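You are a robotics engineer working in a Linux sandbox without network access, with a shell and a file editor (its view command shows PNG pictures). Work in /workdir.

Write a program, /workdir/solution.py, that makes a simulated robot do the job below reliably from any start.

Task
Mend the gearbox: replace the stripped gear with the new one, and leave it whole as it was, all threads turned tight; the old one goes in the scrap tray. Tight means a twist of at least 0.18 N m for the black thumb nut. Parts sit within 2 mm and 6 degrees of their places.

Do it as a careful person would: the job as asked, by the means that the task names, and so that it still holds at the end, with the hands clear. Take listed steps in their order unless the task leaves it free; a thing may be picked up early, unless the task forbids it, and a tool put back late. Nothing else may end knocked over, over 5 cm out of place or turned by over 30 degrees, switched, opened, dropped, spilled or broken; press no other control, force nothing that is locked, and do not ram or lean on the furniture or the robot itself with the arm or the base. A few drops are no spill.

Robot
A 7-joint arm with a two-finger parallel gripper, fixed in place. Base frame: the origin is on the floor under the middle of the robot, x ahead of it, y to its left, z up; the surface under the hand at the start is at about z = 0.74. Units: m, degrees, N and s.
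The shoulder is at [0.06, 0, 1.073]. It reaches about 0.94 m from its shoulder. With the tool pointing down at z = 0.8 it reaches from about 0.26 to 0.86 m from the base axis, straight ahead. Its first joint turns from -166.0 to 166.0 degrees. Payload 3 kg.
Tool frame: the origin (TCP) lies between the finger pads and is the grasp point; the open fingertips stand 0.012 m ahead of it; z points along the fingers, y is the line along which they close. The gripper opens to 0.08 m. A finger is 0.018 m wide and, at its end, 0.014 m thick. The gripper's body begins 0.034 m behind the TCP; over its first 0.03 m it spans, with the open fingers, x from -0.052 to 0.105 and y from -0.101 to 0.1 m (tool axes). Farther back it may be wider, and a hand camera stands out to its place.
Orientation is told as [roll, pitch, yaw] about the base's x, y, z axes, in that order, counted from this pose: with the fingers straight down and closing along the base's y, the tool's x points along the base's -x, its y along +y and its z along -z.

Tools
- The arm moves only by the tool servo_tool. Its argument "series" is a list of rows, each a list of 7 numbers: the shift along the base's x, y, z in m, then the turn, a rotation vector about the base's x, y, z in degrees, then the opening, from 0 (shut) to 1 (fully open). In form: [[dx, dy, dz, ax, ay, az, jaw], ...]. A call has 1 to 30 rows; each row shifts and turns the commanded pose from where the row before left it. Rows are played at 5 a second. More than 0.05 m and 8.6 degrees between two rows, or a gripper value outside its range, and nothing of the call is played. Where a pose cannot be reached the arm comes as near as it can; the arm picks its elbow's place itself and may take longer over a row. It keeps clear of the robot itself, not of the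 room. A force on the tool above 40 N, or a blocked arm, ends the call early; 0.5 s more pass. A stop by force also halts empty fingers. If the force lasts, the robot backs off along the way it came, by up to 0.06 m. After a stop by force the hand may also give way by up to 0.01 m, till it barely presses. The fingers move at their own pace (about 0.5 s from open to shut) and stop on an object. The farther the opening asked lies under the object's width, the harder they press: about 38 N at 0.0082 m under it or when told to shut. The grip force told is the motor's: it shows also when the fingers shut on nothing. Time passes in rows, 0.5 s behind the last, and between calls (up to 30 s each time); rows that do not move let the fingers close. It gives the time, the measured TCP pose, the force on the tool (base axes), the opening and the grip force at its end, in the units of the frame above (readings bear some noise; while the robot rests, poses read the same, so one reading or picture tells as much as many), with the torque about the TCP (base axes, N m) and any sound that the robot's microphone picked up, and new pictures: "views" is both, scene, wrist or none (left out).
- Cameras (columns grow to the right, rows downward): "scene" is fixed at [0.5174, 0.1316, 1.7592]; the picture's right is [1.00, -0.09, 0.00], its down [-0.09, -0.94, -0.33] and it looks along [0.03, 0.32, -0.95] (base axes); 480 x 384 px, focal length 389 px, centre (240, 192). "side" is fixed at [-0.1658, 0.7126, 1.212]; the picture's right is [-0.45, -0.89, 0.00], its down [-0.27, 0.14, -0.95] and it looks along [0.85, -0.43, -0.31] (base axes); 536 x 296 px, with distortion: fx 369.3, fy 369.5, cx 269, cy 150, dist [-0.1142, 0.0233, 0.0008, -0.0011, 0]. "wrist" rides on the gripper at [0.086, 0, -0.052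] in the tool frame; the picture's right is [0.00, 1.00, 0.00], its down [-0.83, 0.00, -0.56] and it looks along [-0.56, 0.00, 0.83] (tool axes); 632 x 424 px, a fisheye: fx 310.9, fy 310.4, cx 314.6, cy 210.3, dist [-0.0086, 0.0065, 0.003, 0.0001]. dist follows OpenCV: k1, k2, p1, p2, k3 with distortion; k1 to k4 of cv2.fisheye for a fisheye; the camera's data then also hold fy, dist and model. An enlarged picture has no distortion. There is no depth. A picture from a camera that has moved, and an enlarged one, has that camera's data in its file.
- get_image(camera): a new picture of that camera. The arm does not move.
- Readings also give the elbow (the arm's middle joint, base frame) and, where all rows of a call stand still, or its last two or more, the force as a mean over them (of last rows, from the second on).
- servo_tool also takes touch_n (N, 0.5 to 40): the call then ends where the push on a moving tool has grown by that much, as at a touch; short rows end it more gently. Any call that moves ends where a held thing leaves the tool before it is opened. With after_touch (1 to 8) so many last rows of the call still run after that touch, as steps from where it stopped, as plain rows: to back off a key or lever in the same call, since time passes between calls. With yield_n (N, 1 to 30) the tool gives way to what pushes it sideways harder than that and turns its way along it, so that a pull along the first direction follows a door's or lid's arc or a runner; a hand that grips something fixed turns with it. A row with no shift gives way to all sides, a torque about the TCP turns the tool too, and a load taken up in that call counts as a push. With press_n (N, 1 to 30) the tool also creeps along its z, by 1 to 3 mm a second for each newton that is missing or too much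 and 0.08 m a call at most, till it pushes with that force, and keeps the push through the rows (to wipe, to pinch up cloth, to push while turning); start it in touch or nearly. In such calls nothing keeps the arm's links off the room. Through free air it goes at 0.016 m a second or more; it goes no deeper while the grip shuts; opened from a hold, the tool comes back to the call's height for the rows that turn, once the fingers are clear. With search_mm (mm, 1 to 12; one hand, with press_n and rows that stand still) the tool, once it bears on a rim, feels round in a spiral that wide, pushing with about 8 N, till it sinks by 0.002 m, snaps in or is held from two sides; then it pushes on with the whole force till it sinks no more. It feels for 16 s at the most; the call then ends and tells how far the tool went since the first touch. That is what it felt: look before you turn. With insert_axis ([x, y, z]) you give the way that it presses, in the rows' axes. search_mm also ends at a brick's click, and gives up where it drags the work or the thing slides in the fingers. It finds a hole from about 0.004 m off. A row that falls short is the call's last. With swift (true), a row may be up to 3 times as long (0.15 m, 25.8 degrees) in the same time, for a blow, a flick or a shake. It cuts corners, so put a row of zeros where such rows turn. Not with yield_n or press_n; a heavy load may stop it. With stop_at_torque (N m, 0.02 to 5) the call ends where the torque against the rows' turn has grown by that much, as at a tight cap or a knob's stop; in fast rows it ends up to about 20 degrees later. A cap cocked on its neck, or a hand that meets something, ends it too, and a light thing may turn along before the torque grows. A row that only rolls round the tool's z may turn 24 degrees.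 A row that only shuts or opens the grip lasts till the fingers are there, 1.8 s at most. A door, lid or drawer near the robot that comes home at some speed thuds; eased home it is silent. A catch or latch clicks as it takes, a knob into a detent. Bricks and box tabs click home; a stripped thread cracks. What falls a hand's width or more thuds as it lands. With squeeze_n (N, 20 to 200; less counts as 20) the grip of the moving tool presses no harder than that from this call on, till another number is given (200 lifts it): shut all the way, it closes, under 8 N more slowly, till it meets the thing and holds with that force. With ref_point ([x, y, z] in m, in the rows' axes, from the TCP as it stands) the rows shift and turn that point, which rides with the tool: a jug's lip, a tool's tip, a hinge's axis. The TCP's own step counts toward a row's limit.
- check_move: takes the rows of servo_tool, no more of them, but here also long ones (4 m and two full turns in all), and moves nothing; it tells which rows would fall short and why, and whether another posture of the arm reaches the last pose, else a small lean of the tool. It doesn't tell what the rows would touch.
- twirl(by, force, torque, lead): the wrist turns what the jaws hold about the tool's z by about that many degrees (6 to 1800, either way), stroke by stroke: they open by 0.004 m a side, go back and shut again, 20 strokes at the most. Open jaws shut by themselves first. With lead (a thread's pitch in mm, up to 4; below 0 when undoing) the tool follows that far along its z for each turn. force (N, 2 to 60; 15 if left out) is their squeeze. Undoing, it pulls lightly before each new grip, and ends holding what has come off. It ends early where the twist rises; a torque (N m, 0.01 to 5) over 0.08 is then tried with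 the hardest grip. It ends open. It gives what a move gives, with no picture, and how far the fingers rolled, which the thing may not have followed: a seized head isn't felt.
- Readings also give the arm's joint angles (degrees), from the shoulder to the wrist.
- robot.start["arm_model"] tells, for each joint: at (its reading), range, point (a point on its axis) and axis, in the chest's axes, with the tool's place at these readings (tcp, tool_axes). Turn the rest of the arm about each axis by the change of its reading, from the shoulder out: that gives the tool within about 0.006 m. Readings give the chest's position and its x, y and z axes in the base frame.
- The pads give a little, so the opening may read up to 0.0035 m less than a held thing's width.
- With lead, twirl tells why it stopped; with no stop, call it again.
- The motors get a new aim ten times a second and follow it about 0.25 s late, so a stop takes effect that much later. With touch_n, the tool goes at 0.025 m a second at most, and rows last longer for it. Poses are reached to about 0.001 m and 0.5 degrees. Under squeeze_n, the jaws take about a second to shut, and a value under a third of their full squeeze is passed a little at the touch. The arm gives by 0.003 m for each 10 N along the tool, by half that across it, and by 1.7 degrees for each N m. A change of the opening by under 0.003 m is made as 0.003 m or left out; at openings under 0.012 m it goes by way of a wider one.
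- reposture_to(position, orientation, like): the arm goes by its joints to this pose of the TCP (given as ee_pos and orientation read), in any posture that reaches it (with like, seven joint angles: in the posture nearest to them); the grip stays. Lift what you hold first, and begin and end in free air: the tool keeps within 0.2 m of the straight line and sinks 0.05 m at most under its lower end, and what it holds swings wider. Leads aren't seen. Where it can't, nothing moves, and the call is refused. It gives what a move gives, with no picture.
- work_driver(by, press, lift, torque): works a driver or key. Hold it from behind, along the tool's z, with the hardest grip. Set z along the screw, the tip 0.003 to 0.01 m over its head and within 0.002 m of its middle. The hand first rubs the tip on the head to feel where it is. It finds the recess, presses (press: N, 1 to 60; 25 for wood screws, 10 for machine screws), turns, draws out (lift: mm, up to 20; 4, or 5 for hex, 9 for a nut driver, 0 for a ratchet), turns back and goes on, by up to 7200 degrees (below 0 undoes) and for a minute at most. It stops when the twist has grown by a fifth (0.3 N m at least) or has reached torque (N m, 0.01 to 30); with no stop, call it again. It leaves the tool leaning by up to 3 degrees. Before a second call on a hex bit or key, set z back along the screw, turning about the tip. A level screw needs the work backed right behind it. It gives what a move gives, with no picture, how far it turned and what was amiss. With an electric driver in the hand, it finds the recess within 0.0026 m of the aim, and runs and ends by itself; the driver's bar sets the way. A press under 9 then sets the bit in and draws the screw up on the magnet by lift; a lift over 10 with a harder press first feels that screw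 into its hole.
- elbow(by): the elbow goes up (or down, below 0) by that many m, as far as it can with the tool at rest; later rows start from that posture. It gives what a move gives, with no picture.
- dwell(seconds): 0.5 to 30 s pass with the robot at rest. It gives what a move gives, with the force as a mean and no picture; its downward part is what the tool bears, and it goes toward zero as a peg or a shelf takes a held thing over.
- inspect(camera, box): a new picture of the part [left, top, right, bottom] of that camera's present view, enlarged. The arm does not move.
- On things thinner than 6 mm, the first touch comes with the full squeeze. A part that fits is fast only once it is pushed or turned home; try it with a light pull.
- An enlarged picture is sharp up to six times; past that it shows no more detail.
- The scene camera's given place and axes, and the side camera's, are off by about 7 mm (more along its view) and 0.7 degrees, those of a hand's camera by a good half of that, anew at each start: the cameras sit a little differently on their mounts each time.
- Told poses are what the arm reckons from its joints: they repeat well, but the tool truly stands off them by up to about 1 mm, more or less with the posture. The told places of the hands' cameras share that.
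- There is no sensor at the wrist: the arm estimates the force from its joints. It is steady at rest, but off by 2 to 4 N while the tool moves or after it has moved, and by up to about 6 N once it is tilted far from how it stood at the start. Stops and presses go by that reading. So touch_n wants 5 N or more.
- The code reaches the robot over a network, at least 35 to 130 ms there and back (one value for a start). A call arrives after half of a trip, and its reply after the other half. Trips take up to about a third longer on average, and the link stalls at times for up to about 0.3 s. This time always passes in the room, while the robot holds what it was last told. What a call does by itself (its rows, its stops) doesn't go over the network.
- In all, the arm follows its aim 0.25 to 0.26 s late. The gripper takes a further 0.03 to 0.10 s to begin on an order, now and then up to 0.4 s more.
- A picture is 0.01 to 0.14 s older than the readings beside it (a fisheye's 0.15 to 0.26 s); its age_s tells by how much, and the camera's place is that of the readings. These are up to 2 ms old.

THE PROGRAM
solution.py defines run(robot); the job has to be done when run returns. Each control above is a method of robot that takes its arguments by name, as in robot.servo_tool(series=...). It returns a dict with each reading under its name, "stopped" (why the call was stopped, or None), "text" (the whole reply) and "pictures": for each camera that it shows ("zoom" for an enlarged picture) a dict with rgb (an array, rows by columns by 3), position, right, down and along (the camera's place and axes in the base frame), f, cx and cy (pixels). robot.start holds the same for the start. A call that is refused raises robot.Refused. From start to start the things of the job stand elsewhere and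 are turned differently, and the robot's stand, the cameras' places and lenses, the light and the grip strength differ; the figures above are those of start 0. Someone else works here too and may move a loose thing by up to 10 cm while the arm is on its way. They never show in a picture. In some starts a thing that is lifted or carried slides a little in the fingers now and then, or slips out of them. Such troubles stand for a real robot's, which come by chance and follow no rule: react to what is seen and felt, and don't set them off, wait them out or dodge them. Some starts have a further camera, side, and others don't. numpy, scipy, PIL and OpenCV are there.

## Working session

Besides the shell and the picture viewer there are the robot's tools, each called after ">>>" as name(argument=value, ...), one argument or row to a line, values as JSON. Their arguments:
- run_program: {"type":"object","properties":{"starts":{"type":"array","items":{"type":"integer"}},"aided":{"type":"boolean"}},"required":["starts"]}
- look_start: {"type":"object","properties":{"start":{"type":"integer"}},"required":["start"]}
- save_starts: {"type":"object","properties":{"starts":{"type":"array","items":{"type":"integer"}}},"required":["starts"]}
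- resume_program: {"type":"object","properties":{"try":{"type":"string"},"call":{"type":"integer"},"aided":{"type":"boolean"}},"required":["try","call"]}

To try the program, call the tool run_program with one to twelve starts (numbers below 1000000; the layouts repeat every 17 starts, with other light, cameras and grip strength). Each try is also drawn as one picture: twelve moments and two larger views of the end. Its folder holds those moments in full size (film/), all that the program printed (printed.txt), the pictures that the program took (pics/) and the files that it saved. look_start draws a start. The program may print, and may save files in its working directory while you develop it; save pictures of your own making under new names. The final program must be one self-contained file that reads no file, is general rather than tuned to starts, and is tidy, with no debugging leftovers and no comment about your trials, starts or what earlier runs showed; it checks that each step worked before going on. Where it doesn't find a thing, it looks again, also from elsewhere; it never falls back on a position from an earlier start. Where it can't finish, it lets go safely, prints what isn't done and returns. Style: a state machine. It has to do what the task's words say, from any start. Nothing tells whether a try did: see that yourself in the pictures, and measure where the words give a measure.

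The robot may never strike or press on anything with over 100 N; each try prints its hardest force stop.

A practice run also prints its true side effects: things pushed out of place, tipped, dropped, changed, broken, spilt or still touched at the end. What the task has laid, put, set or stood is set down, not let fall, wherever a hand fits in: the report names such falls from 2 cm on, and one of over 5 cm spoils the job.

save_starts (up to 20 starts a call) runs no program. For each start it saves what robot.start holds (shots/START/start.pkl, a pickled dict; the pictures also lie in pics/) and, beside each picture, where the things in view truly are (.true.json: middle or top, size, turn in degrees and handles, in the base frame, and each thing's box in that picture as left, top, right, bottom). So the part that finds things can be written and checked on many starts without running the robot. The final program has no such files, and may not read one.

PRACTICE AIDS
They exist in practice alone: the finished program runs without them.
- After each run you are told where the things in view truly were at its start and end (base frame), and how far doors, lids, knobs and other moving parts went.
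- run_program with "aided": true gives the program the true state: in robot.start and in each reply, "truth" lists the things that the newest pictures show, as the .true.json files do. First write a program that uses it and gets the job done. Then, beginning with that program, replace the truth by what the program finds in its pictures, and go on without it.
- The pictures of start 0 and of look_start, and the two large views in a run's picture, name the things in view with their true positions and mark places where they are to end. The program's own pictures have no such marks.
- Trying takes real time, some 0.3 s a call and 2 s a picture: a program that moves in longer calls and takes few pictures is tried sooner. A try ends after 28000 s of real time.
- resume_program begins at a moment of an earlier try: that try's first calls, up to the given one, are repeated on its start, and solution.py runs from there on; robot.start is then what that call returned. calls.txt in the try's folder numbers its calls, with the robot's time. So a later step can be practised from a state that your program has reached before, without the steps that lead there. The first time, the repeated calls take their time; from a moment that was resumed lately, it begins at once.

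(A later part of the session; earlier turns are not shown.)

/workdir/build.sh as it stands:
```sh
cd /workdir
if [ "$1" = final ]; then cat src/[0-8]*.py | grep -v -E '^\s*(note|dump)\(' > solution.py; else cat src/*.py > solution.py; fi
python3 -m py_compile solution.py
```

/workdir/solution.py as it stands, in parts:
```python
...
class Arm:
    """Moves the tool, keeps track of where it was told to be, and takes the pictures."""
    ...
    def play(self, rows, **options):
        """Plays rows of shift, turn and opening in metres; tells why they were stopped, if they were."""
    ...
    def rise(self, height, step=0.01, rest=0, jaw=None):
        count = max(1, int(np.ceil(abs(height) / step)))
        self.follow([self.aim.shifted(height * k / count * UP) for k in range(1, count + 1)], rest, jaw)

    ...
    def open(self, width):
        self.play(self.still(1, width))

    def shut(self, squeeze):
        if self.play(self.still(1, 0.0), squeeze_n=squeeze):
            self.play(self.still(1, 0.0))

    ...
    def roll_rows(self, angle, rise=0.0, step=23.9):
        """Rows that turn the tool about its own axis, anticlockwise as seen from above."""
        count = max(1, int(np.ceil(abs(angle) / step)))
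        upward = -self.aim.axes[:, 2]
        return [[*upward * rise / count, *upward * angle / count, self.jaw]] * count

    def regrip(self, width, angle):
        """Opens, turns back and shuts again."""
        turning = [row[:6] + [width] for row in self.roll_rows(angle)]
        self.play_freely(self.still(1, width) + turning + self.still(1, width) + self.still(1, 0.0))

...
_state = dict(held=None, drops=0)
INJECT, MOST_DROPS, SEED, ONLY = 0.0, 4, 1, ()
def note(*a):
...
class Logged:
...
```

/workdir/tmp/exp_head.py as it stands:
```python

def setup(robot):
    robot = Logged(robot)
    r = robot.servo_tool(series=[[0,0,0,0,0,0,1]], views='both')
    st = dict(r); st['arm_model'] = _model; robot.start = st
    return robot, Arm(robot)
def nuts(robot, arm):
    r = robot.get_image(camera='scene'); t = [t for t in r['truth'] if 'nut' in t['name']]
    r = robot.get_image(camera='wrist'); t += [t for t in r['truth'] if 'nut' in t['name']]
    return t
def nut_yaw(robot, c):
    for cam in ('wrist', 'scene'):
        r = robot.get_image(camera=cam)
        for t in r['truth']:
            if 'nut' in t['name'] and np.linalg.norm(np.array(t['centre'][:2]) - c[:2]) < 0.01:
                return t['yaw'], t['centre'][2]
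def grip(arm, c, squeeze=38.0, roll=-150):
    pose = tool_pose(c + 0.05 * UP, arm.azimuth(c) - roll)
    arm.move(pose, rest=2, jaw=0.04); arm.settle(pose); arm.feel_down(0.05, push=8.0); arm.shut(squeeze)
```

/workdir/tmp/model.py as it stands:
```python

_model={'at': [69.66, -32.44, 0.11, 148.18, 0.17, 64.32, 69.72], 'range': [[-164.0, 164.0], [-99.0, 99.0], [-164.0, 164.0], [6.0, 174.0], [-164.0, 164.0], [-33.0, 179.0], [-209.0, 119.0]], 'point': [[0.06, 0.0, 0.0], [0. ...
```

>>> run_program(
  starts=[1003,1014,1012,1016,1004,1002],
  aided=true,
)

```text
start 1003: the program ran to its end; ended at 862 s after 378 calls; force stops 0; side effects: none; picture: runs/033_start1003/film.png
truly, at the start (base frame, m): new gear middle [0.765, 0.503, 0.75], turned -29.0 degrees; double gear middle [0.635, 0.483, 0.774], turned -45.0 degrees; input pinion middle [0.611, 0.507, 0.774], turned -45.0 degrees; gearbox top plate middle [0.638, 0.479, 0.794], turned -45.0 degrees; black thumb nut middle [0.59, 0.527, 0.805], turned -45.0 degrees; black thumb nut middle [0.686, 0.431, 0.805], turned -45.0 degrees; stripped gear middle [0.659, 0.458, 0.77], turned -45.0 degrees; scrap tray top [0.818, 0.398, 0.744], turned -45.0 degrees
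truly, at the end (base frame, m): new gear middle [0.659, 0.458, 0.77], turned -149.0 degrees; double gear middle [0.634, 0.482, 0.774], turned -45.0 degrees; input pinion middle [0.611, 0.507, 0.774], turned -45.0 degrees; gearbox top plate middle [0.639, 0.479, 0.794], turned -45.0 degrees; black thumb nut middle [0.59, 0.527, 0.805], turned 87.0 degrees; black thumb nut middle [0.686, 0.431, 0.805], turned 107.0 degrees; stripped gear middle [0.814, 0.396, 0.754], turned -132.0 degrees; scrap tray top [0.818, 0.398, 0.744], turned -45.0 degrees
The right thumb nut is tight: it bears 0.40 N m.
The left thumb nut is tight: it bears 0.32 N m.
The gearbox is mended: the new gear is in, both nuts are tight, the old gear is in the tray.
VERIFY left thumb nut grip 17.8 twist 0.05 yaw 87.0 -> 87.0
VERIFY right thumb nut grip 18.3 twist 0.02 yaw 107.0 -> 107.0

start 1014: the program ran to its end; ended at 855 s after 382 calls; force stops 0; side effects: none; picture: runs/033_start1014/film.png
truly, at the start (base frame, m): new gear middle [0.142, 0.844, 0.75], turned -159.0 degrees; double gear middle [0.058, 0.74, 0.774], turned 0.0 degrees; input pinion middle [0.024, 0.74, 0.774], turned 0.0 degrees; gearbox top plate middle [0.063, 0.74, 0.794], turned 0.0 degrees; black thumb nut middle [-0.005, 0.74, 0.805], turned 0.0 degrees; black thumb nut middle [0.131, 0.74, 0.805], turned 0.0 degrees; stripped gear middle [0.093, 0.74, 0.77], turned 0.0 degrees; scrap tray top [0.248, 0.81, 0.744], turned 0.0 degrees
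truly, at the end (base frame, m): new gear middle [0.092, 0.74, 0.77], turned 110.0 degrees; double gear middle [0.057, 0.74, 0.774], turned 0.0 degrees; input pinion middle [0.024, 0.74, 0.774], turned 0.0 degrees; gearbox top plate middle [0.063, 0.74, 0.794], turned 0.0 degrees; black thumb nut middle [-0.005, 0.74, 0.805], turned 117.0 degrees; black thumb nut middle [0.131, 0.74, 0.805], turned 153.0 degrees; stripped gear middle [0.247, 0.809, 0.754], turned -84.0 degrees; scrap tray top [0.248, 0.81, 0.744], turned 0.0 degrees
The right thumb nut is tight: it bears 0.25 N m.
The left thumb nut is tight: it bears 0.36 N m.
The gearbox is mended: the new gear is in, both nuts are tight, the old gear is in the tray.
VERIFY left thumb nut grip 18.8 twist 0.22 yaw 117.0 -> 117.0
VERIFY right thumb nut grip 19.2 twist 0.05 yaw 154.0 -> 153.0

start 1012: the program ran to its end; ended at 905 s after 379 calls; force stops 0; side effects: none; picture: runs/033_start1012/film.png
truly, at the start (base frame, m): new gear middle [0.821, 0.047, 0.75], turned 105.0 degrees; double gear middle [0.74, -0.057, 0.774], turned -90.0 degrees; input pinion middle [0.74, -0.023, 0.774], turned -90.0 degrees; gearbox top plate middle [0.74, -0.062, 0.794], turned -90.0 degrees; black thumb nut middle [0.74, 0.006, 0.805], turned -90.0 degrees; black thumb nut middle [0.74, -0.13, 0.805], turned -90.0 degrees; stripped gear middle [0.74, -0.092, 0.77], turned -90.0 degrees; scrap tray top [0.607, -0.223, 0.744], turned 67.0 degrees; long side board middle [0.635, 0.248, 0.761], turned -90.0 degrees; long side board middle [0.679, 0.248, 0.761], turned -90.0 degrees; mudguard middle [0.735, 0.253, 0.756], turned -90.0 degrees; mudguard middle [0.793, 0.253, 0.756], turned -90.0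 degrees; trailer frame middle [0.735, 0.54, 0.767], turned -90.0 degrees
truly, at the end (base frame, m): new gear middle [0.74, -0.092, 0.77], turned 126.0 degrees; double gear middle [0.74, -0.057, 0.774], turned -90.0 degrees; input pinion middle [0.74, -0.023, 0.774], turned -90.0 degrees; gearbox top plate middle [0.74, -0.062, 0.794], turned -90.0 degrees; black thumb nut middle [0.74, 0.006, 0.805], turned 36.0 degrees; black thumb nut middle [0.74, -0.13, 0.805], turned 62.0 degrees; stripped gear middle [0.602, -0.222, 0.754], turned -47.0 degrees; scrap tray top [0.607, -0.223, 0.744], turned 67.0 degrees; scrap tray middle [0.607, -0.223, 0.751], turned 67.0 degrees
The right thumb nut is tight: it bears 0.34 N m.
The left thumb nut is tight: it bears 0.31 N m.
The gearbox is mended: the new gear is in, both nuts are tight, the old gear is in the tray.
VERIFY left thumb nut grip 16.8 twist 0.24 yaw 36.0 -> 36.0
VERIFY right thumb nut grip 16.7 twist 0.08 yaw 63.0 -> 62.0

start 1016: the program ran to its end; ended at 851 s after 372 calls; force stops 0; side effects: none; picture: runs/033_start1016/film.png
truly, at the start (base frame, m): new gear middle [0.804, -0.117, 0.75], turned -91.0 degrees; double gear middle [0.69, -0.208, 0.774], turned -90.0 degrees; input pinion middle [0.69, -0.174, 0.774], turned -90.0 degrees; gearbox top plate middle [0.69, -0.213, 0.794], turned -90.0 degrees; black thumb nut middle [0.69, -0.145, 0.805], turned -90.0 degrees; black thumb nut middle [0.69, -0.281, 0.805], turned -90.0 degrees; stripped gear middle [0.69, -0.242, 0.77], turned -90.0 degrees; scrap tray top [0.76, -0.397, 0.744], turned -90.0 degrees; long side board middle [0.585, 0.098, 0.761], turned -90.0 degrees; long side board middle [0.629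, 0.098, 0.761], turned -90.0 degrees
truly, at the end (base frame, m): new gear middle [0.69, -0.243, 0.77], turned 33.0 degrees; double gear middle [0.69, -0.207, 0.774], turned -90.0 degrees; input pinion middle [0.69, -0.174, 0.774], turned -90.0 degrees; gearbox top plate middle [0.69, -0.212, 0.794], turned -90.0 degrees; black thumb nut middle [0.69, -0.144, 0.805], turned 54.0 degrees; black thumb nut middle [0.69, -0.281, 0.805], turned 71.0 degrees; stripped gear middle [0.757, -0.396, 0.754], turned -175.0 degrees; scrap tray top [0.76, -0.397, 0.744], turned -90.0 degrees; long side board middle [0.585, 0.098, 0.761], turned -90.0 degrees; long side board middle [0.629, 0.098, 0.761], turned -90.0 degrees; scrap tray middle [0.76, -0.397, 0.751], turned -90.0 degrees; mudguard middle [0.685, 0.103, 0.756], turned -90.0 degrees
The right thumb nut is tight: it bears 0.38 N m.
The left thumb nut is tight: it bears 0.21 N m.
The gearbox is mended: the new gear is in, both nuts are tight, the old gear is in the tray.
VERIFY left thumb nut grip 21.5 twist 0.06 yaw 55.0 -> 54.0
VERIFY right thumb nut grip 16.3 twist 0.07 yaw 74.0 -> 71.0

start 1004: the program ran to its end; ended at 906 s after 397 calls; force stops 0; side effects: none; picture: runs/033_start1004/film.png
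truly, at the start (base frame, m): new gear middle [0.556, 0.389, 0.75], turned -100.0 degrees; double gear middle [0.67, 0.447, 0.774], turned -45.0 degrees; input pinion middle [0.646, 0.471, 0.774], turned -45.0 degrees; gearbox top plate middle [0.674, 0.444, 0.794], turned -45.0 degrees; black thumb nut middle [0.625, 0.492, 0.805], turned -45.0 degrees; black thumb nut middle [0.722, 0.396, 0.805], turned -45.0 degrees; stripped gear middle [0.695, 0.422, 0.77], turned -45.0 degrees; scrap tray top [0.854, 0.362, 0.744], turned -45.0 degrees; long side board middle [0.38, 0.589, 0.761], turned -45.0 degrees; long side board middle [0.411, 0.62, 0.761], turned -45.0 degrees; mudguard middle [0.447, 0.663, 0.756], turned -45.0 degrees
truly, at the end (base frame, m): new gear middle [0.695, 0.423, 0.77], turned -128.0 degrees; double gear middle [0.67, 0.447, 0.774], turned -45.0 degrees; input pinion middle [0.646, 0.471, 0.774], turned -45.0 degrees; gearbox top plate middle [0.674, 0.444, 0.794], turned -45.0 degrees; black thumb nut middle [0.625, 0.492, 0.805], turned 92.0 degrees; black thumb nut middle [0.722, 0.396, 0.805], turned 105.0 degrees; stripped gear middle [0.85, 0.361, 0.754], turned 14.0 degrees; scrap tray top [0.854, 0.363, 0.744], turned -45.0 degrees
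Setback in scrap: the scrap tray is not where it was
The right thumb nut is tight: it bears 0.23 N m.
The left thumb nut is tight: it bears 0.32 N m.
The gearbox is mended: the new gear is in, both nuts are tight, the old gear is in the tray.
VERIFY left thumb nut grip 18.7 twist 0.28 yaw 92.0 -> 92.0
VERIFY right thumb nut grip 18.2 twist 0.07 yaw 106.0 -> 105.0

start 1002: the program ran to its end; ended at 853 s after 369 calls; force stops 0; side effects: none; picture: runs/033_start1002/film.png
truly, at the start (base frame, m): new gear middle [0.335, 0.577, 0.75], turned -131.0 degrees; double gear middle [0.108, 0.64, 0.774], turned 0.0 degrees; input pinion middle [0.074, 0.64, 0.774], turned 0.0 degrees; gearbox top plate middle [0.113, 0.64, 0.794], turned 0.0 degrees; black thumb nut middle [0.045, 0.64, 0.805], turned 0.0 degrees; black thumb nut middle [0.181, 0.64, 0.805], turned 0.0 degrees; stripped gear middle [0.142, 0.64, 0.77], turned 0.0 degrees; scrap tray top [0.298, 0.71, 0.744], turned 0.0 degrees; long side board middle [-0.198, 0.535, 0.761], turned 0.0 degrees; long side board middle [-0.198, 0.579, 0.761], turned 0.0 degrees; mudguard middle [-0.203, 0.635, 0.756], turned 0.0 degrees
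truly, at the end (base frame, m): new gear middle [0.143, 0.64, 0.77], turned -125.0 degrees; double gear middle [0.107, 0.64, 0.774], turned 0.0 degrees; input pinion middle [0.074, 0.64, 0.774], turned 0.0 degrees; gearbox top plate middle [0.112, 0.64, 0.794], turned 0.0 degrees; black thumb nut middle [0.045, 0.64, 0.805], turned 126.0 degrees; black thumb nut middle [0.18, 0.64, 0.805], turned 155.0 degrees; stripped gear middle [0.296, 0.708, 0.754], turned -59.0 degrees; scrap tray top [0.298, 0.71, 0.744], turned 0.0 degrees; scrap tray middle [0.298, 0.71, 0.751], turned 0.0 degrees
The right thumb nut is tight: it bears 0.35 N m.
The left thumb nut is tight: it bears 0.23 N m.
The gearbox is mended: the new gear is in, both nuts are tight, the old gear is in the tray.
VERIFY left thumb nut grip 21.2 twist 0.09 yaw 126.0 -> 126.0
VERIFY right thumb nut grip 20.8 twist 0.00 yaw 158.0 -> 155.0
```

```bash
cd /workdir; for s in 1003 1014 1012 1016 1004 1002; do echo "== $s"; grep "# twist\|STATE tighten" runs/033_start$s/log.txt | awk '/STATE/{printf "\n"; next}{printf "%.2f ", ($3+$4)/2}'; echo; done
```

```text
== 1003

-0.08 -0.01 0.03 -0.07 0.01 -0.04 0.26 0.16 0.40 0.19 0.40 
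0.06 0.01 -0.03 0.02 -0.02 -0.06 0.21 0.09 0.23 0.35 0.32 0.04 0.02 
== 1014

-0.01 0.01 0.02 0.04 -0.04 -0.01 0.25 0.06 0.30 0.15 0.07 
-0.04 0.10 -0.09 -0.02 -0.08 -0.02 0.36 0.21 0.22 0.15 0.41 0.22 0.06 
== 1012

-0.13 -0.01 0.00 -0.01 -0.01 -0.01 -0.01 0.44 0.26 0.05 0.34 
-0.01 0.01 -0.01 -0.01 -0.04 -0.16 0.20 0.11 0.45 0.31 0.14 0.24 0.08 
== 1016

-0.04 -0.04 -0.04 0.05 0.08 -0.01 0.38 0.01 0.43 0.28 0.11 
0.03 -0.01 0.01 -0.01 0.04 -0.05 0.01 0.00 0.40 0.21 0.03 0.06 0.07 
== 1004

0.02 0.08 0.06 0.06 -0.04 0.04 0.00 0.23 0.20 0.22 0.42 
0.01 0.02 0.00 0.06 -0.03 0.06 0.37 0.26 0.17 0.15 0.32 0.28 0.07 
== 1002

-0.01 0.03 -0.03 -0.02 -0.03 -0.04 0.01 0.36 0.07 0.04 0.35 
0.00 -0.01 -0.01 0.03 0.02 0.00 0.20 0.01 0.24 0.23 0.10 0.09 0.00 
```

```bash
cd /workdir
cat > tmp/exp4.py <<'E'
def run(robot):
    robot = Logged(robot)
    st = dict(robot.start); st['arm_model'] = _model
    st['pictures'] = robot.get_image(camera='wrist')['pictures']; robot.start = st
    arm = Arm(robot); arm.jaw = 0.0
    c = np.array([0.69, -0.281, 0.8125])
    M = lambda: arm.reading['moment'][2]
    Y = lambda: arm.reading['orientation'][2]
    arm.regrip(0.0377, arm.roll + 30)
    arm.shut(200.0)
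    for rep in range(2):
        arm.play(arm.roll_rows(60, step=4.0))
        print('undone', nut_yaw(robot, c))
        arm.open(0.0377); arm.shut(200.0)
        arm.play(arm.roll_rows(-20, step=4.0))
        for k in range(26):
            arm.play(arm.roll_rows(-2.5, step=1.25))
            m, y, w = M(), Y(), arm.opening
            arm.open(0.0377)
            print('end %.1f' % y, 'w %.1f' % (w * 1e3), 'dM %.2f' % (m - M()), 'spring %.2f' % ((y - Y()) / 1.7), nut_yaw(robot, c)[0])
            arm.shut(200.0)
    arm.open(0.06); arm.rise(0.06)
E
sh build.sh; cat tmp/exp_head.py tmp/exp4.py tmp/model.py >> solution.py; python3 -m py_compile solution.py
```

```text
(no output)
```

>>> resume_program(
  try="031_start1016",
  call=251,
  aided=true,
)

```text
start 1016: the program ran to its end; ended at 817 s after 223 calls; force stops 0; side effects: none; picture: runs/034_start1016/film.png
truly, at the start (base frame, m): new gear middle [0.804, -0.117, 0.75], turned -91.0 degrees; double gear middle [0.69, -0.208, 0.774], turned -90.0 degrees; input pinion middle [0.69, -0.174, 0.774], turned -90.0 degrees; gearbox top plate middle [0.69, -0.213, 0.794], turned -90.0 degrees; black thumb nut middle [0.69, -0.145, 0.805], turned -90.0 degrees; black thumb nut middle [0.69, -0.281, 0.805], turned -90.0 degrees; stripped gear middle [0.69, -0.242, 0.77], turned -90.0 degrees; scrap tray top [0.76, -0.397, 0.744], turned -90.0 degrees; long side board middle [0.585, 0.098, 0.761], turned -90.0 degrees; long side board middle [0.629, 0.098, 0.761], turned -90.0 degrees
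truly, at the end (base frame, m): new gear middle [0.69, -0.242, 0.77], turned 33.0 degrees; double gear middle [0.69, -0.208, 0.774], turned -90.0 degrees; input pinion middle [0.69, -0.174, 0.774], turned -90.0 degrees; gearbox top plate middle [0.69, -0.213, 0.794], turned -90.0 degrees; black thumb nut middle [0.56, -0.101, 0.747], turned 82.0 degrees; black thumb nut middle [0.69, -0.281, 0.805], turned 66.0 degrees; stripped gear middle [0.757, -0.397, 0.754], turned -175.0 degrees; scrap tray top [0.76, -0.397, 0.744], turned -90.0 degrees; scrap tray middle [0.76, -0.397, 0.751], turned -90.0 degrees; gearbox leaflet middle [0.948, -0.32, 0.873], turned -88.0 degrees; canopy hoop middle [0.845, -0.029, 0.763], turned -90.0 degrees; canopy hoop middle [0.845, 0.015, 0.763], turned -90.0 degrees; mudguard middle [0.685, 0.103, 0.756], turned -90.0 degrees; long side board middle [0.629, 0.098, 0.761], turned -90.0 degrees; mudguard middle [0.743, 0.103, 0.756], turned -90.0 degrees; long side board middle [0.585, 0.098, 0.761], turned -90.0 degrees
undone (139.0, 0.805)
end 43.6 w 24.4 dM -0.05 spring 0.06 116.0
end 41.0 w 24.4 dM 0.04 spring 0.00 114.0
end 38.5 w 24.4 dM 0.03 spring 0.00 112.0
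end 36.1 w 24.4 dM -0.01 spring 0.00 109.0
end 33.8 w 24.4 dM 0.02 spring 0.29 107.0
end 30.9 w 24.4 dM -0.04 spring 0.00 105.0
end 28.4 w 24.4 dM -0.01 spring 0.00 102.0
end 26.2 w 24.4 dM 0.07 spring 0.29 100.0
end 23.6 w 24.4 dM 0.03 spring 0.00 98.0
end 21.0 w 24.4 dM 0.02 spring 0.06 95.0
end 18.6 w 24.4 dM 0.09 spring 0.06 93.0
end 16.2 w 24.4 dM 0.13 spring 0.00 90.0
end 13.7 w 24.4 dM 0.10 spring 0.00 88.0
end 11.4 w 24.4 dM 0.02 spring 0.35 86.0
end 8.6 w 24.4 dM 0.19 spring 0.06 84.0
end 6.4 w 24.4 dM 0.21 spring 0.29 82.0
end 4.0 w 24.4 dM 0.30 spring 0.35 80.0
end 1.6 w 24.4 dM 0.43 spring 0.29 78.0
end -1.1 w 24.4 dM 0.31 spring 0.29 76.0
end -3.2 w 24.4 dM 0.35 spring 0.59 74.0
end -5.7 w 24.4 dM 0.24 spring 0.47 73.0
end -8.2 w 24.4 dM 0.29 spring 0.65 71.0
end -10.8 w 24.4 dM 0.50 spring 0.29 69.0
end -13.1 w 24.8 dM 0.35 spring 0.53 69.0
end -15.8 w 24.8 dM 0.38 spring 0.35 69.0
end -18.3 w 25.2 dM 0.35 spring 0.35 69.0
undone (114.0, 0.805)
end 18.6 w 24.4 dM 0.05 spring 0.00 92.0
end 16.3 w 24.4 dM 0.10 spring 0.29 90.0
end 13.8 w 24.4 dM 0.08 spring 0.06 88.0
end 11.2 w 24.4 dM 0.21 spring 0.00 86.0
end 8.9 w 24.4 dM 0.24 spring 0.35 83.0
end 6.4 w 24.4 dM 0.24 spring 0.35 81.0
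end 3.9 w 24.4 dM 0.25 spring 0.29 80.0
end 1.6 w 24.4 dM 0.10 spring 0.35 78.0
end -1.0 w 24.4 dM 0.16 spring 0.35 76.0
end -3.5 w 24.4 dM 0.30 spring 0.29 74.0
end -5.8 w 24.4 dM 0.48 spring 0.35 72.0
end -8.3 w 24.4 dM 0.48 spring 0.35 70.0
end -10.8 w 24.4 dM 0.38 spring 0.35 69.0
end -13.3 w 24.4 dM 0.42 spring 0.35 67.0
end -16.0 w 24.8 dM 0.50 spring 0.35 67.0
end -18.4 w 24.8 dM 0.42 spring 0.29 66.0
end -20.9 w 25.2 dM 0.35 spring 0.35 66.0
end -23.2 w 25.2 dM 0.24 spring 0.35 66.0
end -26.2 w 25.2 dM 0.16 spring 0.12 66.0
end -28.5 w 24.8 dM 0.23 spring 0.35 66.0
end -31.2 w 24.8 dM 0.22 spring 0.29 66.0
end -34.1 w 24.4 dM -0.06 spring 0.00 66.0
end -36.2 w 24.4 dM 0.22 spring 0.29 66.0
end -38.3 w 24.4 dM 0.36 spring 0.35 66.0
end -40.9 w 24.4 dM 0.31 spring 0.35 66.0
end -43.0 w 24.4 dM 0.26 spring 0.65 66.0
```

```bash
cd /workdir
cp -r src old/src_034; sh build.sh; sed -i 's/^INJECT, MOST_DROPS, SEED, ONLY = 0.0, 4, 1, ()/INJECT, MOST_DROPS, SEED, ONLY = 0.025, 3, 2, ()/' solution.py; grep -n "^INJECT" solution.py; cat st.py; cat ev.sh
```

```text
2058:INJECT, MOST_DROPS, SEED, ONLY = 0.025, 3, 2, ()
import sys,glob,re
import numpy as np
def nums(s): return [float(x) for x in re.findall(r'-?\d+\.?\d*(?:e-?\d+)?',s)]
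for run in sys.argv[1:]:
  for d in sorted(glob.glob('/workdir/runs/%03d_start*'%int(run)),key=lambda d:int(d.split('start')[1])):
    L=open(d+'/log.txt').read().split('\n'); out=[]; t=0; pick=None; q=[]; gaps=[]; held=0; pos=None; dist=0; tot=0
    for l in L:
        m=re.match(r'\d+ \w+ \{.*?\} ([\d.]+) \[(.*?)\]',l)
        if m:
            t=float(m[1]); p=np.array(nums(m[2]))
            if pick is not None and pos is not None: dist+=np.linalg.norm(p-pos)
            pos=p
            if 'left the tool' in l and pick is not None:
                out.append('SLIP %s +%.0fs %.2fm z%.3f%s'%(pick[1],t-pick[0],dist,p[2],' thud' if 'thud' in l else '')); held+=t-pick[0]; tot+=dist; pick=None
            if 'passed its limit' in l: out.append('FORCE@%d'%int(l.split()[0]))
            if 'out of reach' in l and ' servo ' in l: out.append('short@%d'%int(l.split()[0]))
            if 'crack' in l: out.append('CRACK')
        if '# PICK' in l: pick=(t,l.split('PICK ')[1][:9]); dist=0
        if '# DROP' in l and pick: held+=t-pick[0]; tot+=dist; pick=None
        m=re.match(r'   # (hand|look) ([a-z ]+) \[(.*?)\] (.*)',l)
        if m:
            dv=np.array(nums(m[3])); qq=max(nums(m[4].split(']')[-1]) or [0]); q.append((qq,m[1][0]+':'+m[2][:8]))
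            if m[1]=='hand' and np.linalg.norm(dv)>2.5: out.append('slide %s %s'%(m[2][:9],np.round(dv,1)))
            if m[1]=='look' and np.linalg.norm(dv)>6.5: out.append('off %s %s'%(m[2][:9],np.round(dv,0)))
        if '# fit gap' in l: gaps.append(round(nums(l)[0],1))
        if 'SETBACK' in l and 'left the tool' not in l:
            s='!'+l.split('SETBACK ')[1][:50]
            if s not in out: out.append(s)
    print(d.split('start')[1],'t%.0f held %.0fs %.1fm'%(t,held,tot),'minq',' '.join('%.2f %s'%x for x in sorted(q)[:2]),'gaps',gaps,'|','; '.join(out))
#!/bin/sh
# ev.sh run start pattern before after
grep -n -B${4:-3} -A${5:-3} -E "$3" runs/$1_start$2/log.txt | cut -c1-${W:-230}
```

>>> run_program(
  starts=[0,1,4,7,11,12,13,15],
  aided=true,
)

```text
start 0: the program ran to its end; ended at 2834 s after 779 calls; force stops 0; side effects: none; picture: runs/035_start0/film.png
truly, at the start (base frame, m): new gear middle [0.765, 0.503, 0.75], turned -29.0 degrees; double gear middle [0.635, 0.483, 0.774], turned -45.0 degrees; input pinion middle [0.611, 0.507, 0.774], turned -45.0 degrees; gearbox top plate middle [0.638, 0.479, 0.794], turned -45.0 degrees; black thumb nut middle [0.59, 0.527, 0.805], turned -45.0 degrees; black thumb nut middle [0.686, 0.431, 0.805], turned -45.0 degrees; stripped gear middle [0.659, 0.458, 0.77], turned -45.0 degrees; scrap tray top [0.818, 0.398, 0.744], turned -45.0 degrees
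truly, at the end (base frame, m): new gear middle [0.659, 0.458, 0.77], turned -145.0 degrees; shaft collar middle [0.648, 0.385, 0.744], turned -62.0 degrees; double gear middle [0.605, 0.216, 0.754], turned 43.0 degrees; input pinion middle [0.611, 0.507, 0.774], turned -45.0 degrees; gearbox top plate middle [0.533, 0.387, 0.744], turned -45.0 degrees; black thumb nut middle [0.455, 0.507, 0.747], turned 103.0 degrees; black thumb nut middle [0.681, 0.297, 0.747], turned -2.0 degrees; stripped gear middle [0.817, 0.399, 0.754], turned -133.0 degrees; scrap tray top [0.819, 0.398, 0.744], turned -45.0 degrees
Setback in unscrew: the arm was stopped in row 1: the held thing left the tool (injected)
Setback in park: the arm was stopped in row 6: the held thing left the tool
Setback in park: the fingers do not hold the spacer
Setback in take_off: the arm was stopped in row 1: the held thing left the tool (injected)
Setback in fit: the arm was stopped in row 1: the held thing left the tool (injected)
Setback in fetch: the fingers met something over the spacer
Setback in fetch: the fingers met something over the spacer
Setback in fetch: the fingers met something over the spacer
Setback in fetch: the fingers met something over the spacer
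Setback in fetch: the fingers met something over the spacer
Setback in fetch: the fingers met something over the spacer
Setback in fetch: the fingers met something over the spacer
Setback in fetch: the fingers met something over the spacer
Setback in fetch: the fingers met something over the spacer
Setback in fetch: the fingers met something over the spacer
Setback in fetch: the fingers met something over the spacer
Setback in fetch: the fingers met something over the spacer
Setback in fetch: the fingers met something over the spacer
Setback in fetch: the fingers met something over the spacer
Setback in fetch: the fingers met something over the spacer
Setback in fetch: the fingers met something over the spacer
The gearbox is not mended. The spacer is not found. Not done:
  putting the spacer on the gearbox
  putting the double gear on the gearbox
  putting the top plate on the gearbox
  putting the right thumb nut on the gearbox, tight
  putting the left thumb nut on the gearbox, tight

start 1: the program ran to its end; ended at 1150 s after 445 calls; force stops 0; side effects: none; picture: runs/035_start1/film.png
truly, at the start (base frame, m): new gear middle [0.556, 0.389, 0.75], turned -100.0 degrees; double gear middle [0.67, 0.447, 0.774], turned -45.0 degrees; input pinion middle [0.646, 0.471, 0.774], turned -45.0 degrees; gearbox top plate middle [0.674, 0.444, 0.794], turned -45.0 degrees; black thumb nut middle [0.625, 0.492, 0.805], turned -45.0 degrees; black thumb nut middle [0.722, 0.396, 0.805], turned -45.0 degrees; stripped gear middle [0.695, 0.422, 0.77], turned -45.0 degrees; scrap tray top [0.854, 0.362, 0.744], turned -45.0 degrees; long side board middle [0.38, 0.589, 0.761], turned -45.0 degrees; long side board middle [0.411, 0.62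, 0.761], turned -45.0 degrees
truly, at the end (base frame, m): new gear middle [0.695, 0.423, 0.77], turned -68.0 degrees; double gear middle [0.67, 0.447, 0.774], turned 45.0 degrees; input pinion middle [0.646, 0.471, 0.774], turned -45.0 degrees; gearbox top plate middle [0.674, 0.444, 0.794], turned -45.0 degrees; black thumb nut middle [0.625, 0.492, 0.805], turned 85.0 degrees; black thumb nut middle [0.722, 0.396, 0.805], turned 110.0 degrees; stripped gear middle [0.851, 0.36, 0.754], turned 14.0 degrees; scrap tray top [0.854, 0.362, 0.744], turned -45.0 degrees; long side board middle [0.38, 0.589, 0.761], turned -45.0 degrees; long side board middle [0.411, 0.62, 0.761], turned -45.0 degrees; mudguard middle [0.447, 0.663, 0.756], turned -45.0 degrees
Setback in take_off: the arm was stopped in row 1: the held thing left the tool (injected)
Setback in fetch: the spacer is not where it was
Setback in fit: the arm was stopped in row 1: the held thing left the tool (injected)
Setback in fit: the arm was stopped in row 1: the held thing left the tool (injected)
The right thumb nut is tight: it bears 0.28 N m.
The left thumb nut is tight: it bears 0.28 N m.
The gearbox is mended: the new gear is in, both nuts are tight, the old gear is in the tray.

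start 4: the program ran to its end; ended at 956 s after 376 calls; force stops 0; side effects: none; picture: runs/035_start4/film.png
truly, at the start (base frame, m): new gear middle [0.228, 0.612, 0.75], turned 149.0 degrees; double gear middle [0.158, 0.74, 0.774], turned 0.0 degrees; input pinion middle [0.124, 0.74, 0.774], turned 0.0 degrees; gearbox top plate middle [0.163, 0.74, 0.794], turned 0.0 degrees; black thumb nut middle [0.095, 0.74, 0.805], turned 0.0 degrees; black thumb nut middle [0.231, 0.74, 0.805], turned 0.0 degrees; stripped gear middle [0.192, 0.74, 0.77], turned 0.0 degrees; scrap tray top [0.347, 0.81, 0.744], turned 0.0 degrees
truly, at the end (base frame, m): new gear middle [0.192, 0.74, 0.77], turned 145.0 degrees; double gear middle [0.157, 0.74, 0.774], turned 0.0 degrees; input pinion middle [0.124, 0.74, 0.774], turned 0.0 degrees; gearbox top plate middle [0.163, 0.74, 0.794], turned 0.0 degrees; black thumb nut middle [0.094, 0.74, 0.805], turned -81.0 degrees; black thumb nut middle [0.231, 0.74, 0.805], turned 150.0 degrees; stripped gear middle [0.345, 0.806, 0.754], turned -104.0 degrees; scrap tray top [0.348, 0.81, 0.744], turned 0.0 degrees; long side board middle [-0.148, 0.635, 0.761], turned 0.0 degrees; long side board middle [-0.148, 0.679, 0.761], turned 0.0 degrees; mudguard middle [-0.153, 0.735, 0.756], turned 0.0 degrees
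Setback in park: the arm was stopped in row 1: the held thing left the tool (injected)
Setback in take_off: the arm was stopped in row 1: the held thing left the tool (injected)
Setback in take_off: the arm was stopped in row 1: the held thing left the tool (injected)
The right thumb nut is tight: it bears 0.28 N m.
The left thumb nut is tight: it bears 0.36 N m.
The gearbox is mended: the new gear is in, both nuts are tight, the old gear is in the tray.

start 7: the program ran to its end; ended at 1106 s after 436 calls; force stops 0; side effects: none; picture: runs/035_start7/film.png
truly, at the start (base frame, m): new gear middle [0.194, 0.573, 0.75], turned -95.0 degrees; double gear middle [0.058, 0.69, 0.774], turned 0.0 degrees; input pinion middle [0.024, 0.69, 0.774], turned 0.0 degrees; gearbox top plate middle [0.063, 0.69, 0.794], turned 0.0 degrees; black thumb nut middle [-0.005, 0.69, 0.805], turned 0.0 degrees; black thumb nut middle [0.131, 0.69, 0.805], turned 0.0 degrees; stripped gear middle [0.093, 0.69, 0.77], turned 0.0 degrees; scrap tray top [0.248, 0.76, 0.744], turned 0.0 degrees
truly, at the end (base frame, m): new gear middle [0.093, 0.69, 0.77], turned 106.0 degrees; double gear middle [0.058, 0.69, 0.774], turned 0.0 degrees; input pinion middle [0.024, 0.69, 0.774], turned 0.0 degrees; gearbox top plate middle [0.063, 0.69, 0.794], turned 0.0 degrees; black thumb nut middle [-0.005, 0.69, 0.805], turned 111.0 degrees; black thumb nut middle [0.131, 0.69, 0.805], turned 150.0 degrees; stripped gear middle [0.248, 0.755, 0.754], turned -70.0 degrees; scrap tray top [0.248, 0.76, 0.744], turned 0.0 degrees; long side board middle [-0.247, 0.585, 0.761], turned 0.0 degrees; long side board middle [-0.247, 0.629, 0.761], turned 0.0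 degrees; mudguard middle [-0.252, 0.685, 0.756], turned 0.0 degrees
Setback in take_off: the arm was stopped in row 1: the held thing left the tool (injected)
Setback in take_off: the arm was stopped in row 1: the held thing left the tool (injected)
Setback in fit: the arm was stopped in row 1: the held thing left the tool (injected)
Setback in fetch: the new gear is not where it was
The right thumb nut is tight: it bears 0.42 N m.
The left thumb nut is tight: it bears 0.38 N m.
The gearbox is mended: the new gear is in, both nuts are tight, the old gear is in the tray.

start 11: the program ran to its end; ended at 1118 s after 415 calls; force stops 0; side effects: none; picture: runs/035_start11/film.png
truly, at the start (base frame, m): new gear middle [0.142, 0.844, 0.75], turned -159.0 degrees; double gear middle [0.058, 0.74, 0.774], turned 0.0 degrees; input pinion middle [0.024, 0.74, 0.774], turned 0.0 degrees; gearbox top plate middle [0.063, 0.74, 0.794], turned 0.0 degrees; black thumb nut middle [-0.005, 0.74, 0.805], turned 0.0 degrees; black thumb nut middle [0.131, 0.74, 0.805], turned 0.0 degrees; stripped gear middle [0.092, 0.74, 0.77], turned 0.0 degrees; scrap tray top [0.247, 0.81, 0.744], turned 0.0 degrees; long side board middle [-0.248, 0.635, 0.761], turned 0.0 degrees; long side board middle [-0.248, 0.679, 0.761], turned 0.0 degrees
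truly, at the end (base frame, m): new gear middle [0.093, 0.74, 0.77], turned -158.0 degrees; double gear middle [0.058, 0.74, 0.774], turned -65.0 degrees; input pinion middle [0.024, 0.74, 0.774], turned 0.0 degrees; gearbox top plate middle [0.062, 0.74, 0.794], turned 0.0 degrees; black thumb nut middle [-0.006, 0.74, 0.805], turned -14.0 degrees; black thumb nut middle [0.131, 0.74, 0.805], turned 150.0 degrees; stripped gear middle [0.246, 0.807, 0.754], turned 67.0 degrees; scrap tray top [0.248, 0.81, 0.744], turned 0.0 degrees; long side board middle [-0.248, 0.635, 0.761], turned 0.0 degrees; long side board middle [-0.248, 0.679, 0.761], turned 0.0 degrees
Setback in park: the fingers do not hold the left thumb nut
Setback in park: the arm was stopped in row 1: the held thing left the tool (injected)
Setback in park: the arm was stopped in row 1: the held thing left the tool (injected)
Setback in fit: the arm was stopped in row 1: the held thing left the tool (injected)
The right thumb nut is tight: it bears 0.27 N m.
The left thumb nut is tight: it bears 0.38 N m.
The gearbox is mended: the new gear is in, both nuts are tight, the old gear is in the tray.

start 12: the program ran to its end; ended at 1075 s after 410 calls; force stops 0; side effects: none; picture: runs/035_start12/film.png
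truly, at the start (base frame, m): new gear middle [0.267, 0.771, 0.75], turned -60.0 degrees; double gear middle [0.058, 0.69, 0.774], turned 0.0 degrees; input pinion middle [0.024, 0.69, 0.774], turned 0.0 degrees; gearbox top plate middle [0.063, 0.69, 0.794], turned 0.0 degrees; black thumb nut middle [-0.005, 0.69, 0.805], turned 0.0 degrees; black thumb nut middle [0.131, 0.69, 0.805], turned 0.0 degrees; stripped gear middle [0.093, 0.69, 0.77], turned 0.0 degrees; scrap tray top [0.249, 0.545, 0.744], turned -33.0 degrees; scrap tray middle [0.249, 0.545, 0.751], turned -33.0 degrees; long side board middle [-0.247, 0.585, 0.761], turned 0.0 degrees; long side board middle [-0.247, 0.629, 0.761], turned 0.0 degrees
truly, at the end (base frame, m): new gear middle [0.093, 0.69, 0.77], turned -95.0 degrees; double gear middle [0.058, 0.69, 0.774], turned 0.0 degrees; input pinion middle [0.024, 0.69, 0.774], turned 0.0 degrees; gearbox top plate middle [0.062, 0.69, 0.794], turned 0.0 degrees; black thumb nut middle [-0.005, 0.69, 0.805], turned 113.0 degrees; black thumb nut middle [0.131, 0.69, 0.805], turned 149.0 degrees; stripped gear middle [0.249, 0.539, 0.754], turned 59.0 degrees; scrap tray top [0.249, 0.545, 0.744], turned -33.0 degrees; scrap tray middle [0.249, 0.545, 0.751], turned -33.0 degrees; long side board middle [-0.247, 0.585, 0.761], turned 0.0 degrees; long side board middle [-0.247, 0.629, 0.761], turned 0.0 degrees; mudguard middle [-0.252, 0.685, 0.756], turned 0.0 degrees
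Setback in take_off: the arm was stopped in row 1: the held thing left the tool (injected)
Setback in take_off: the arm was stopped in row 1: the held thing left the tool (injected)
Setback in scrap: the arm was stopped in row 1: the held thing left the tool (injected)
The right thumb nut is tight: it bears 0.28 N m.
The left thumb nut is tight: it bears 0.30 N m.
The gearbox is mended: the new gear is in, both nuts are tight, the old gear is in the tray.

start 13: the program ran to its end; ended at 959 s after 392 calls; force stops 0; side effects: none; picture: runs/035_start13/film.png
truly, at the start (base frame, m): new gear middle [0.804, -0.117, 0.75], turned -91.0 degrees; double gear middle [0.69, -0.208, 0.774], turned -90.0 degrees; input pinion middle [0.69, -0.174, 0.774], turned -90.0 degrees; gearbox top plate middle [0.69, -0.213, 0.794], turned -90.0 degrees; black thumb nut middle [0.69, -0.145, 0.805], turned -90.0 degrees; black thumb nut middle [0.69, -0.281, 0.805], turned -90.0 degrees; stripped gear middle [0.69, -0.242, 0.77], turned -90.0 degrees; scrap tray top [0.76, -0.397, 0.744], turned -90.0 degrees; long side board middle [0.585, 0.098, 0.761], turned -90.0 degrees; long side board middle [0.629, 0.098, 0.761], turned -90.0 degrees; mudguard middle [0.685, 0.103, 0.756], turned -90.0 degrees; mudguard middle [0.743, 0.103, 0.756], turned -90.0 degrees
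truly, at the end (base frame, m): new gear middle [0.69, -0.242, 0.77], turned 33.0 degrees; double gear middle [0.69, -0.208, 0.774], turned -90.0 degrees; input pinion middle [0.69, -0.174, 0.774], turned -90.0 degrees; gearbox top plate middle [0.69, -0.213, 0.794], turned -90.0 degrees; black thumb nut middle [0.69, -0.145, 0.805], turned 53.0 degrees; black thumb nut middle [0.69, -0.28, 0.805], turned 67.0 degrees; stripped gear middle [0.755, -0.396, 0.754], turned -175.0 degrees; scrap tray top [0.76, -0.398, 0.744], turned -90.0 degrees; long side board middle [0.585, 0.098, 0.761], turned -90.0 degrees; long side board middle [0.629, 0.098, 0.761], turned -90.0 degrees; mudguard middle [0.685, 0.103, 0.756], turned -90.0 degrees; mudguard middle [0.743, 0.103, 0.756], turned -90.0 degrees; canopy hoop middle [0.845, -0.029, 0.763], turned -90.0 degrees; canopy hoop middle [0.845, 0.015, 0.763], turned -90.0 degrees; short end board middle [0.797, 0.112, 0.756], turned 0.0 degrees
Setback in scrap: the arm was stopped in row 1: the held thing left the tool (injected)
Setback in fetch: the arm was stopped in row 1: the held thing left the tool (injected)
The right thumb nut is tight: it bears 0.33 N m.
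Setback in fit: the arm was stopped in row 1: the held thing left the tool (injected)
The left thumb nut is tight: it bears 0.25 N m.
The gearbox is mended: the new gear is in, both nuts are tight, the old gear is in the tray.

start 15: the program ran to its end; ended at 987 s after 386 calls; force stops 0; side effects: none; picture: runs/035_start15/film.png
truly, at the start (base frame, m): new gear middle [0.222, 0.67, 0.75], turned 9.0 degrees; double gear middle [0.008, 0.74, 0.774], turned 0.0 degrees; input pinion middle [-0.026, 0.74, 0.774], turned 0.0 degrees; gearbox top plate middle [0.013, 0.74, 0.794], turned 0.0 degrees; black thumb nut middle [-0.055, 0.74, 0.805], turned 0.0 degrees; black thumb nut middle [0.081, 0.74, 0.805], turned 0.0 degrees; stripped gear middle [0.043, 0.74, 0.77], turned 0.0 degrees; scrap tray top [0.198, 0.81, 0.744], turned 0.0 degrees; long side board middle [-0.297, 0.635, 0.761], turned 0.0 degrees; long side board middle [-0.297, 0.679, 0.761], turned 0.0 degrees
truly, at the end (base frame, m): new gear middle [0.043, 0.74, 0.77], turned 2.0 degrees; double gear middle [0.008, 0.74, 0.774], turned 59.0 degrees; input pinion middle [-0.026, 0.74, 0.774], turned 0.0 degrees; gearbox top plate middle [0.013, 0.74, 0.794], turned 0.0 degrees; black thumb nut middle [-0.055, 0.74, 0.805], turned 108.0 degrees; black thumb nut middle [0.081, 0.74, 0.805], turned 147.0 degrees; stripped gear middle [0.198, 0.804, 0.754], turned -65.0 degrees; scrap tray top [0.198, 0.81, 0.744], turned 0.0 degrees; long side board middle [-0.297, 0.635, 0.761], turned 0.0 degrees
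Setback in take_off: the arm was stopped in row 1: the held thing left the tool (injected)
Setback in take_off: the arm was stopped in row 1: the held thing left the tool (injected)
Setback in park: the arm was stopped in row 1: the held thing left the tool (injected)
The right thumb nut is tight: it bears 0.27 N m.
The left thumb nut is tight: it bears 0.32 N m.
The gearbox is mended: the new gear is in, both nuts are tight, the old gear is in the tray.
```

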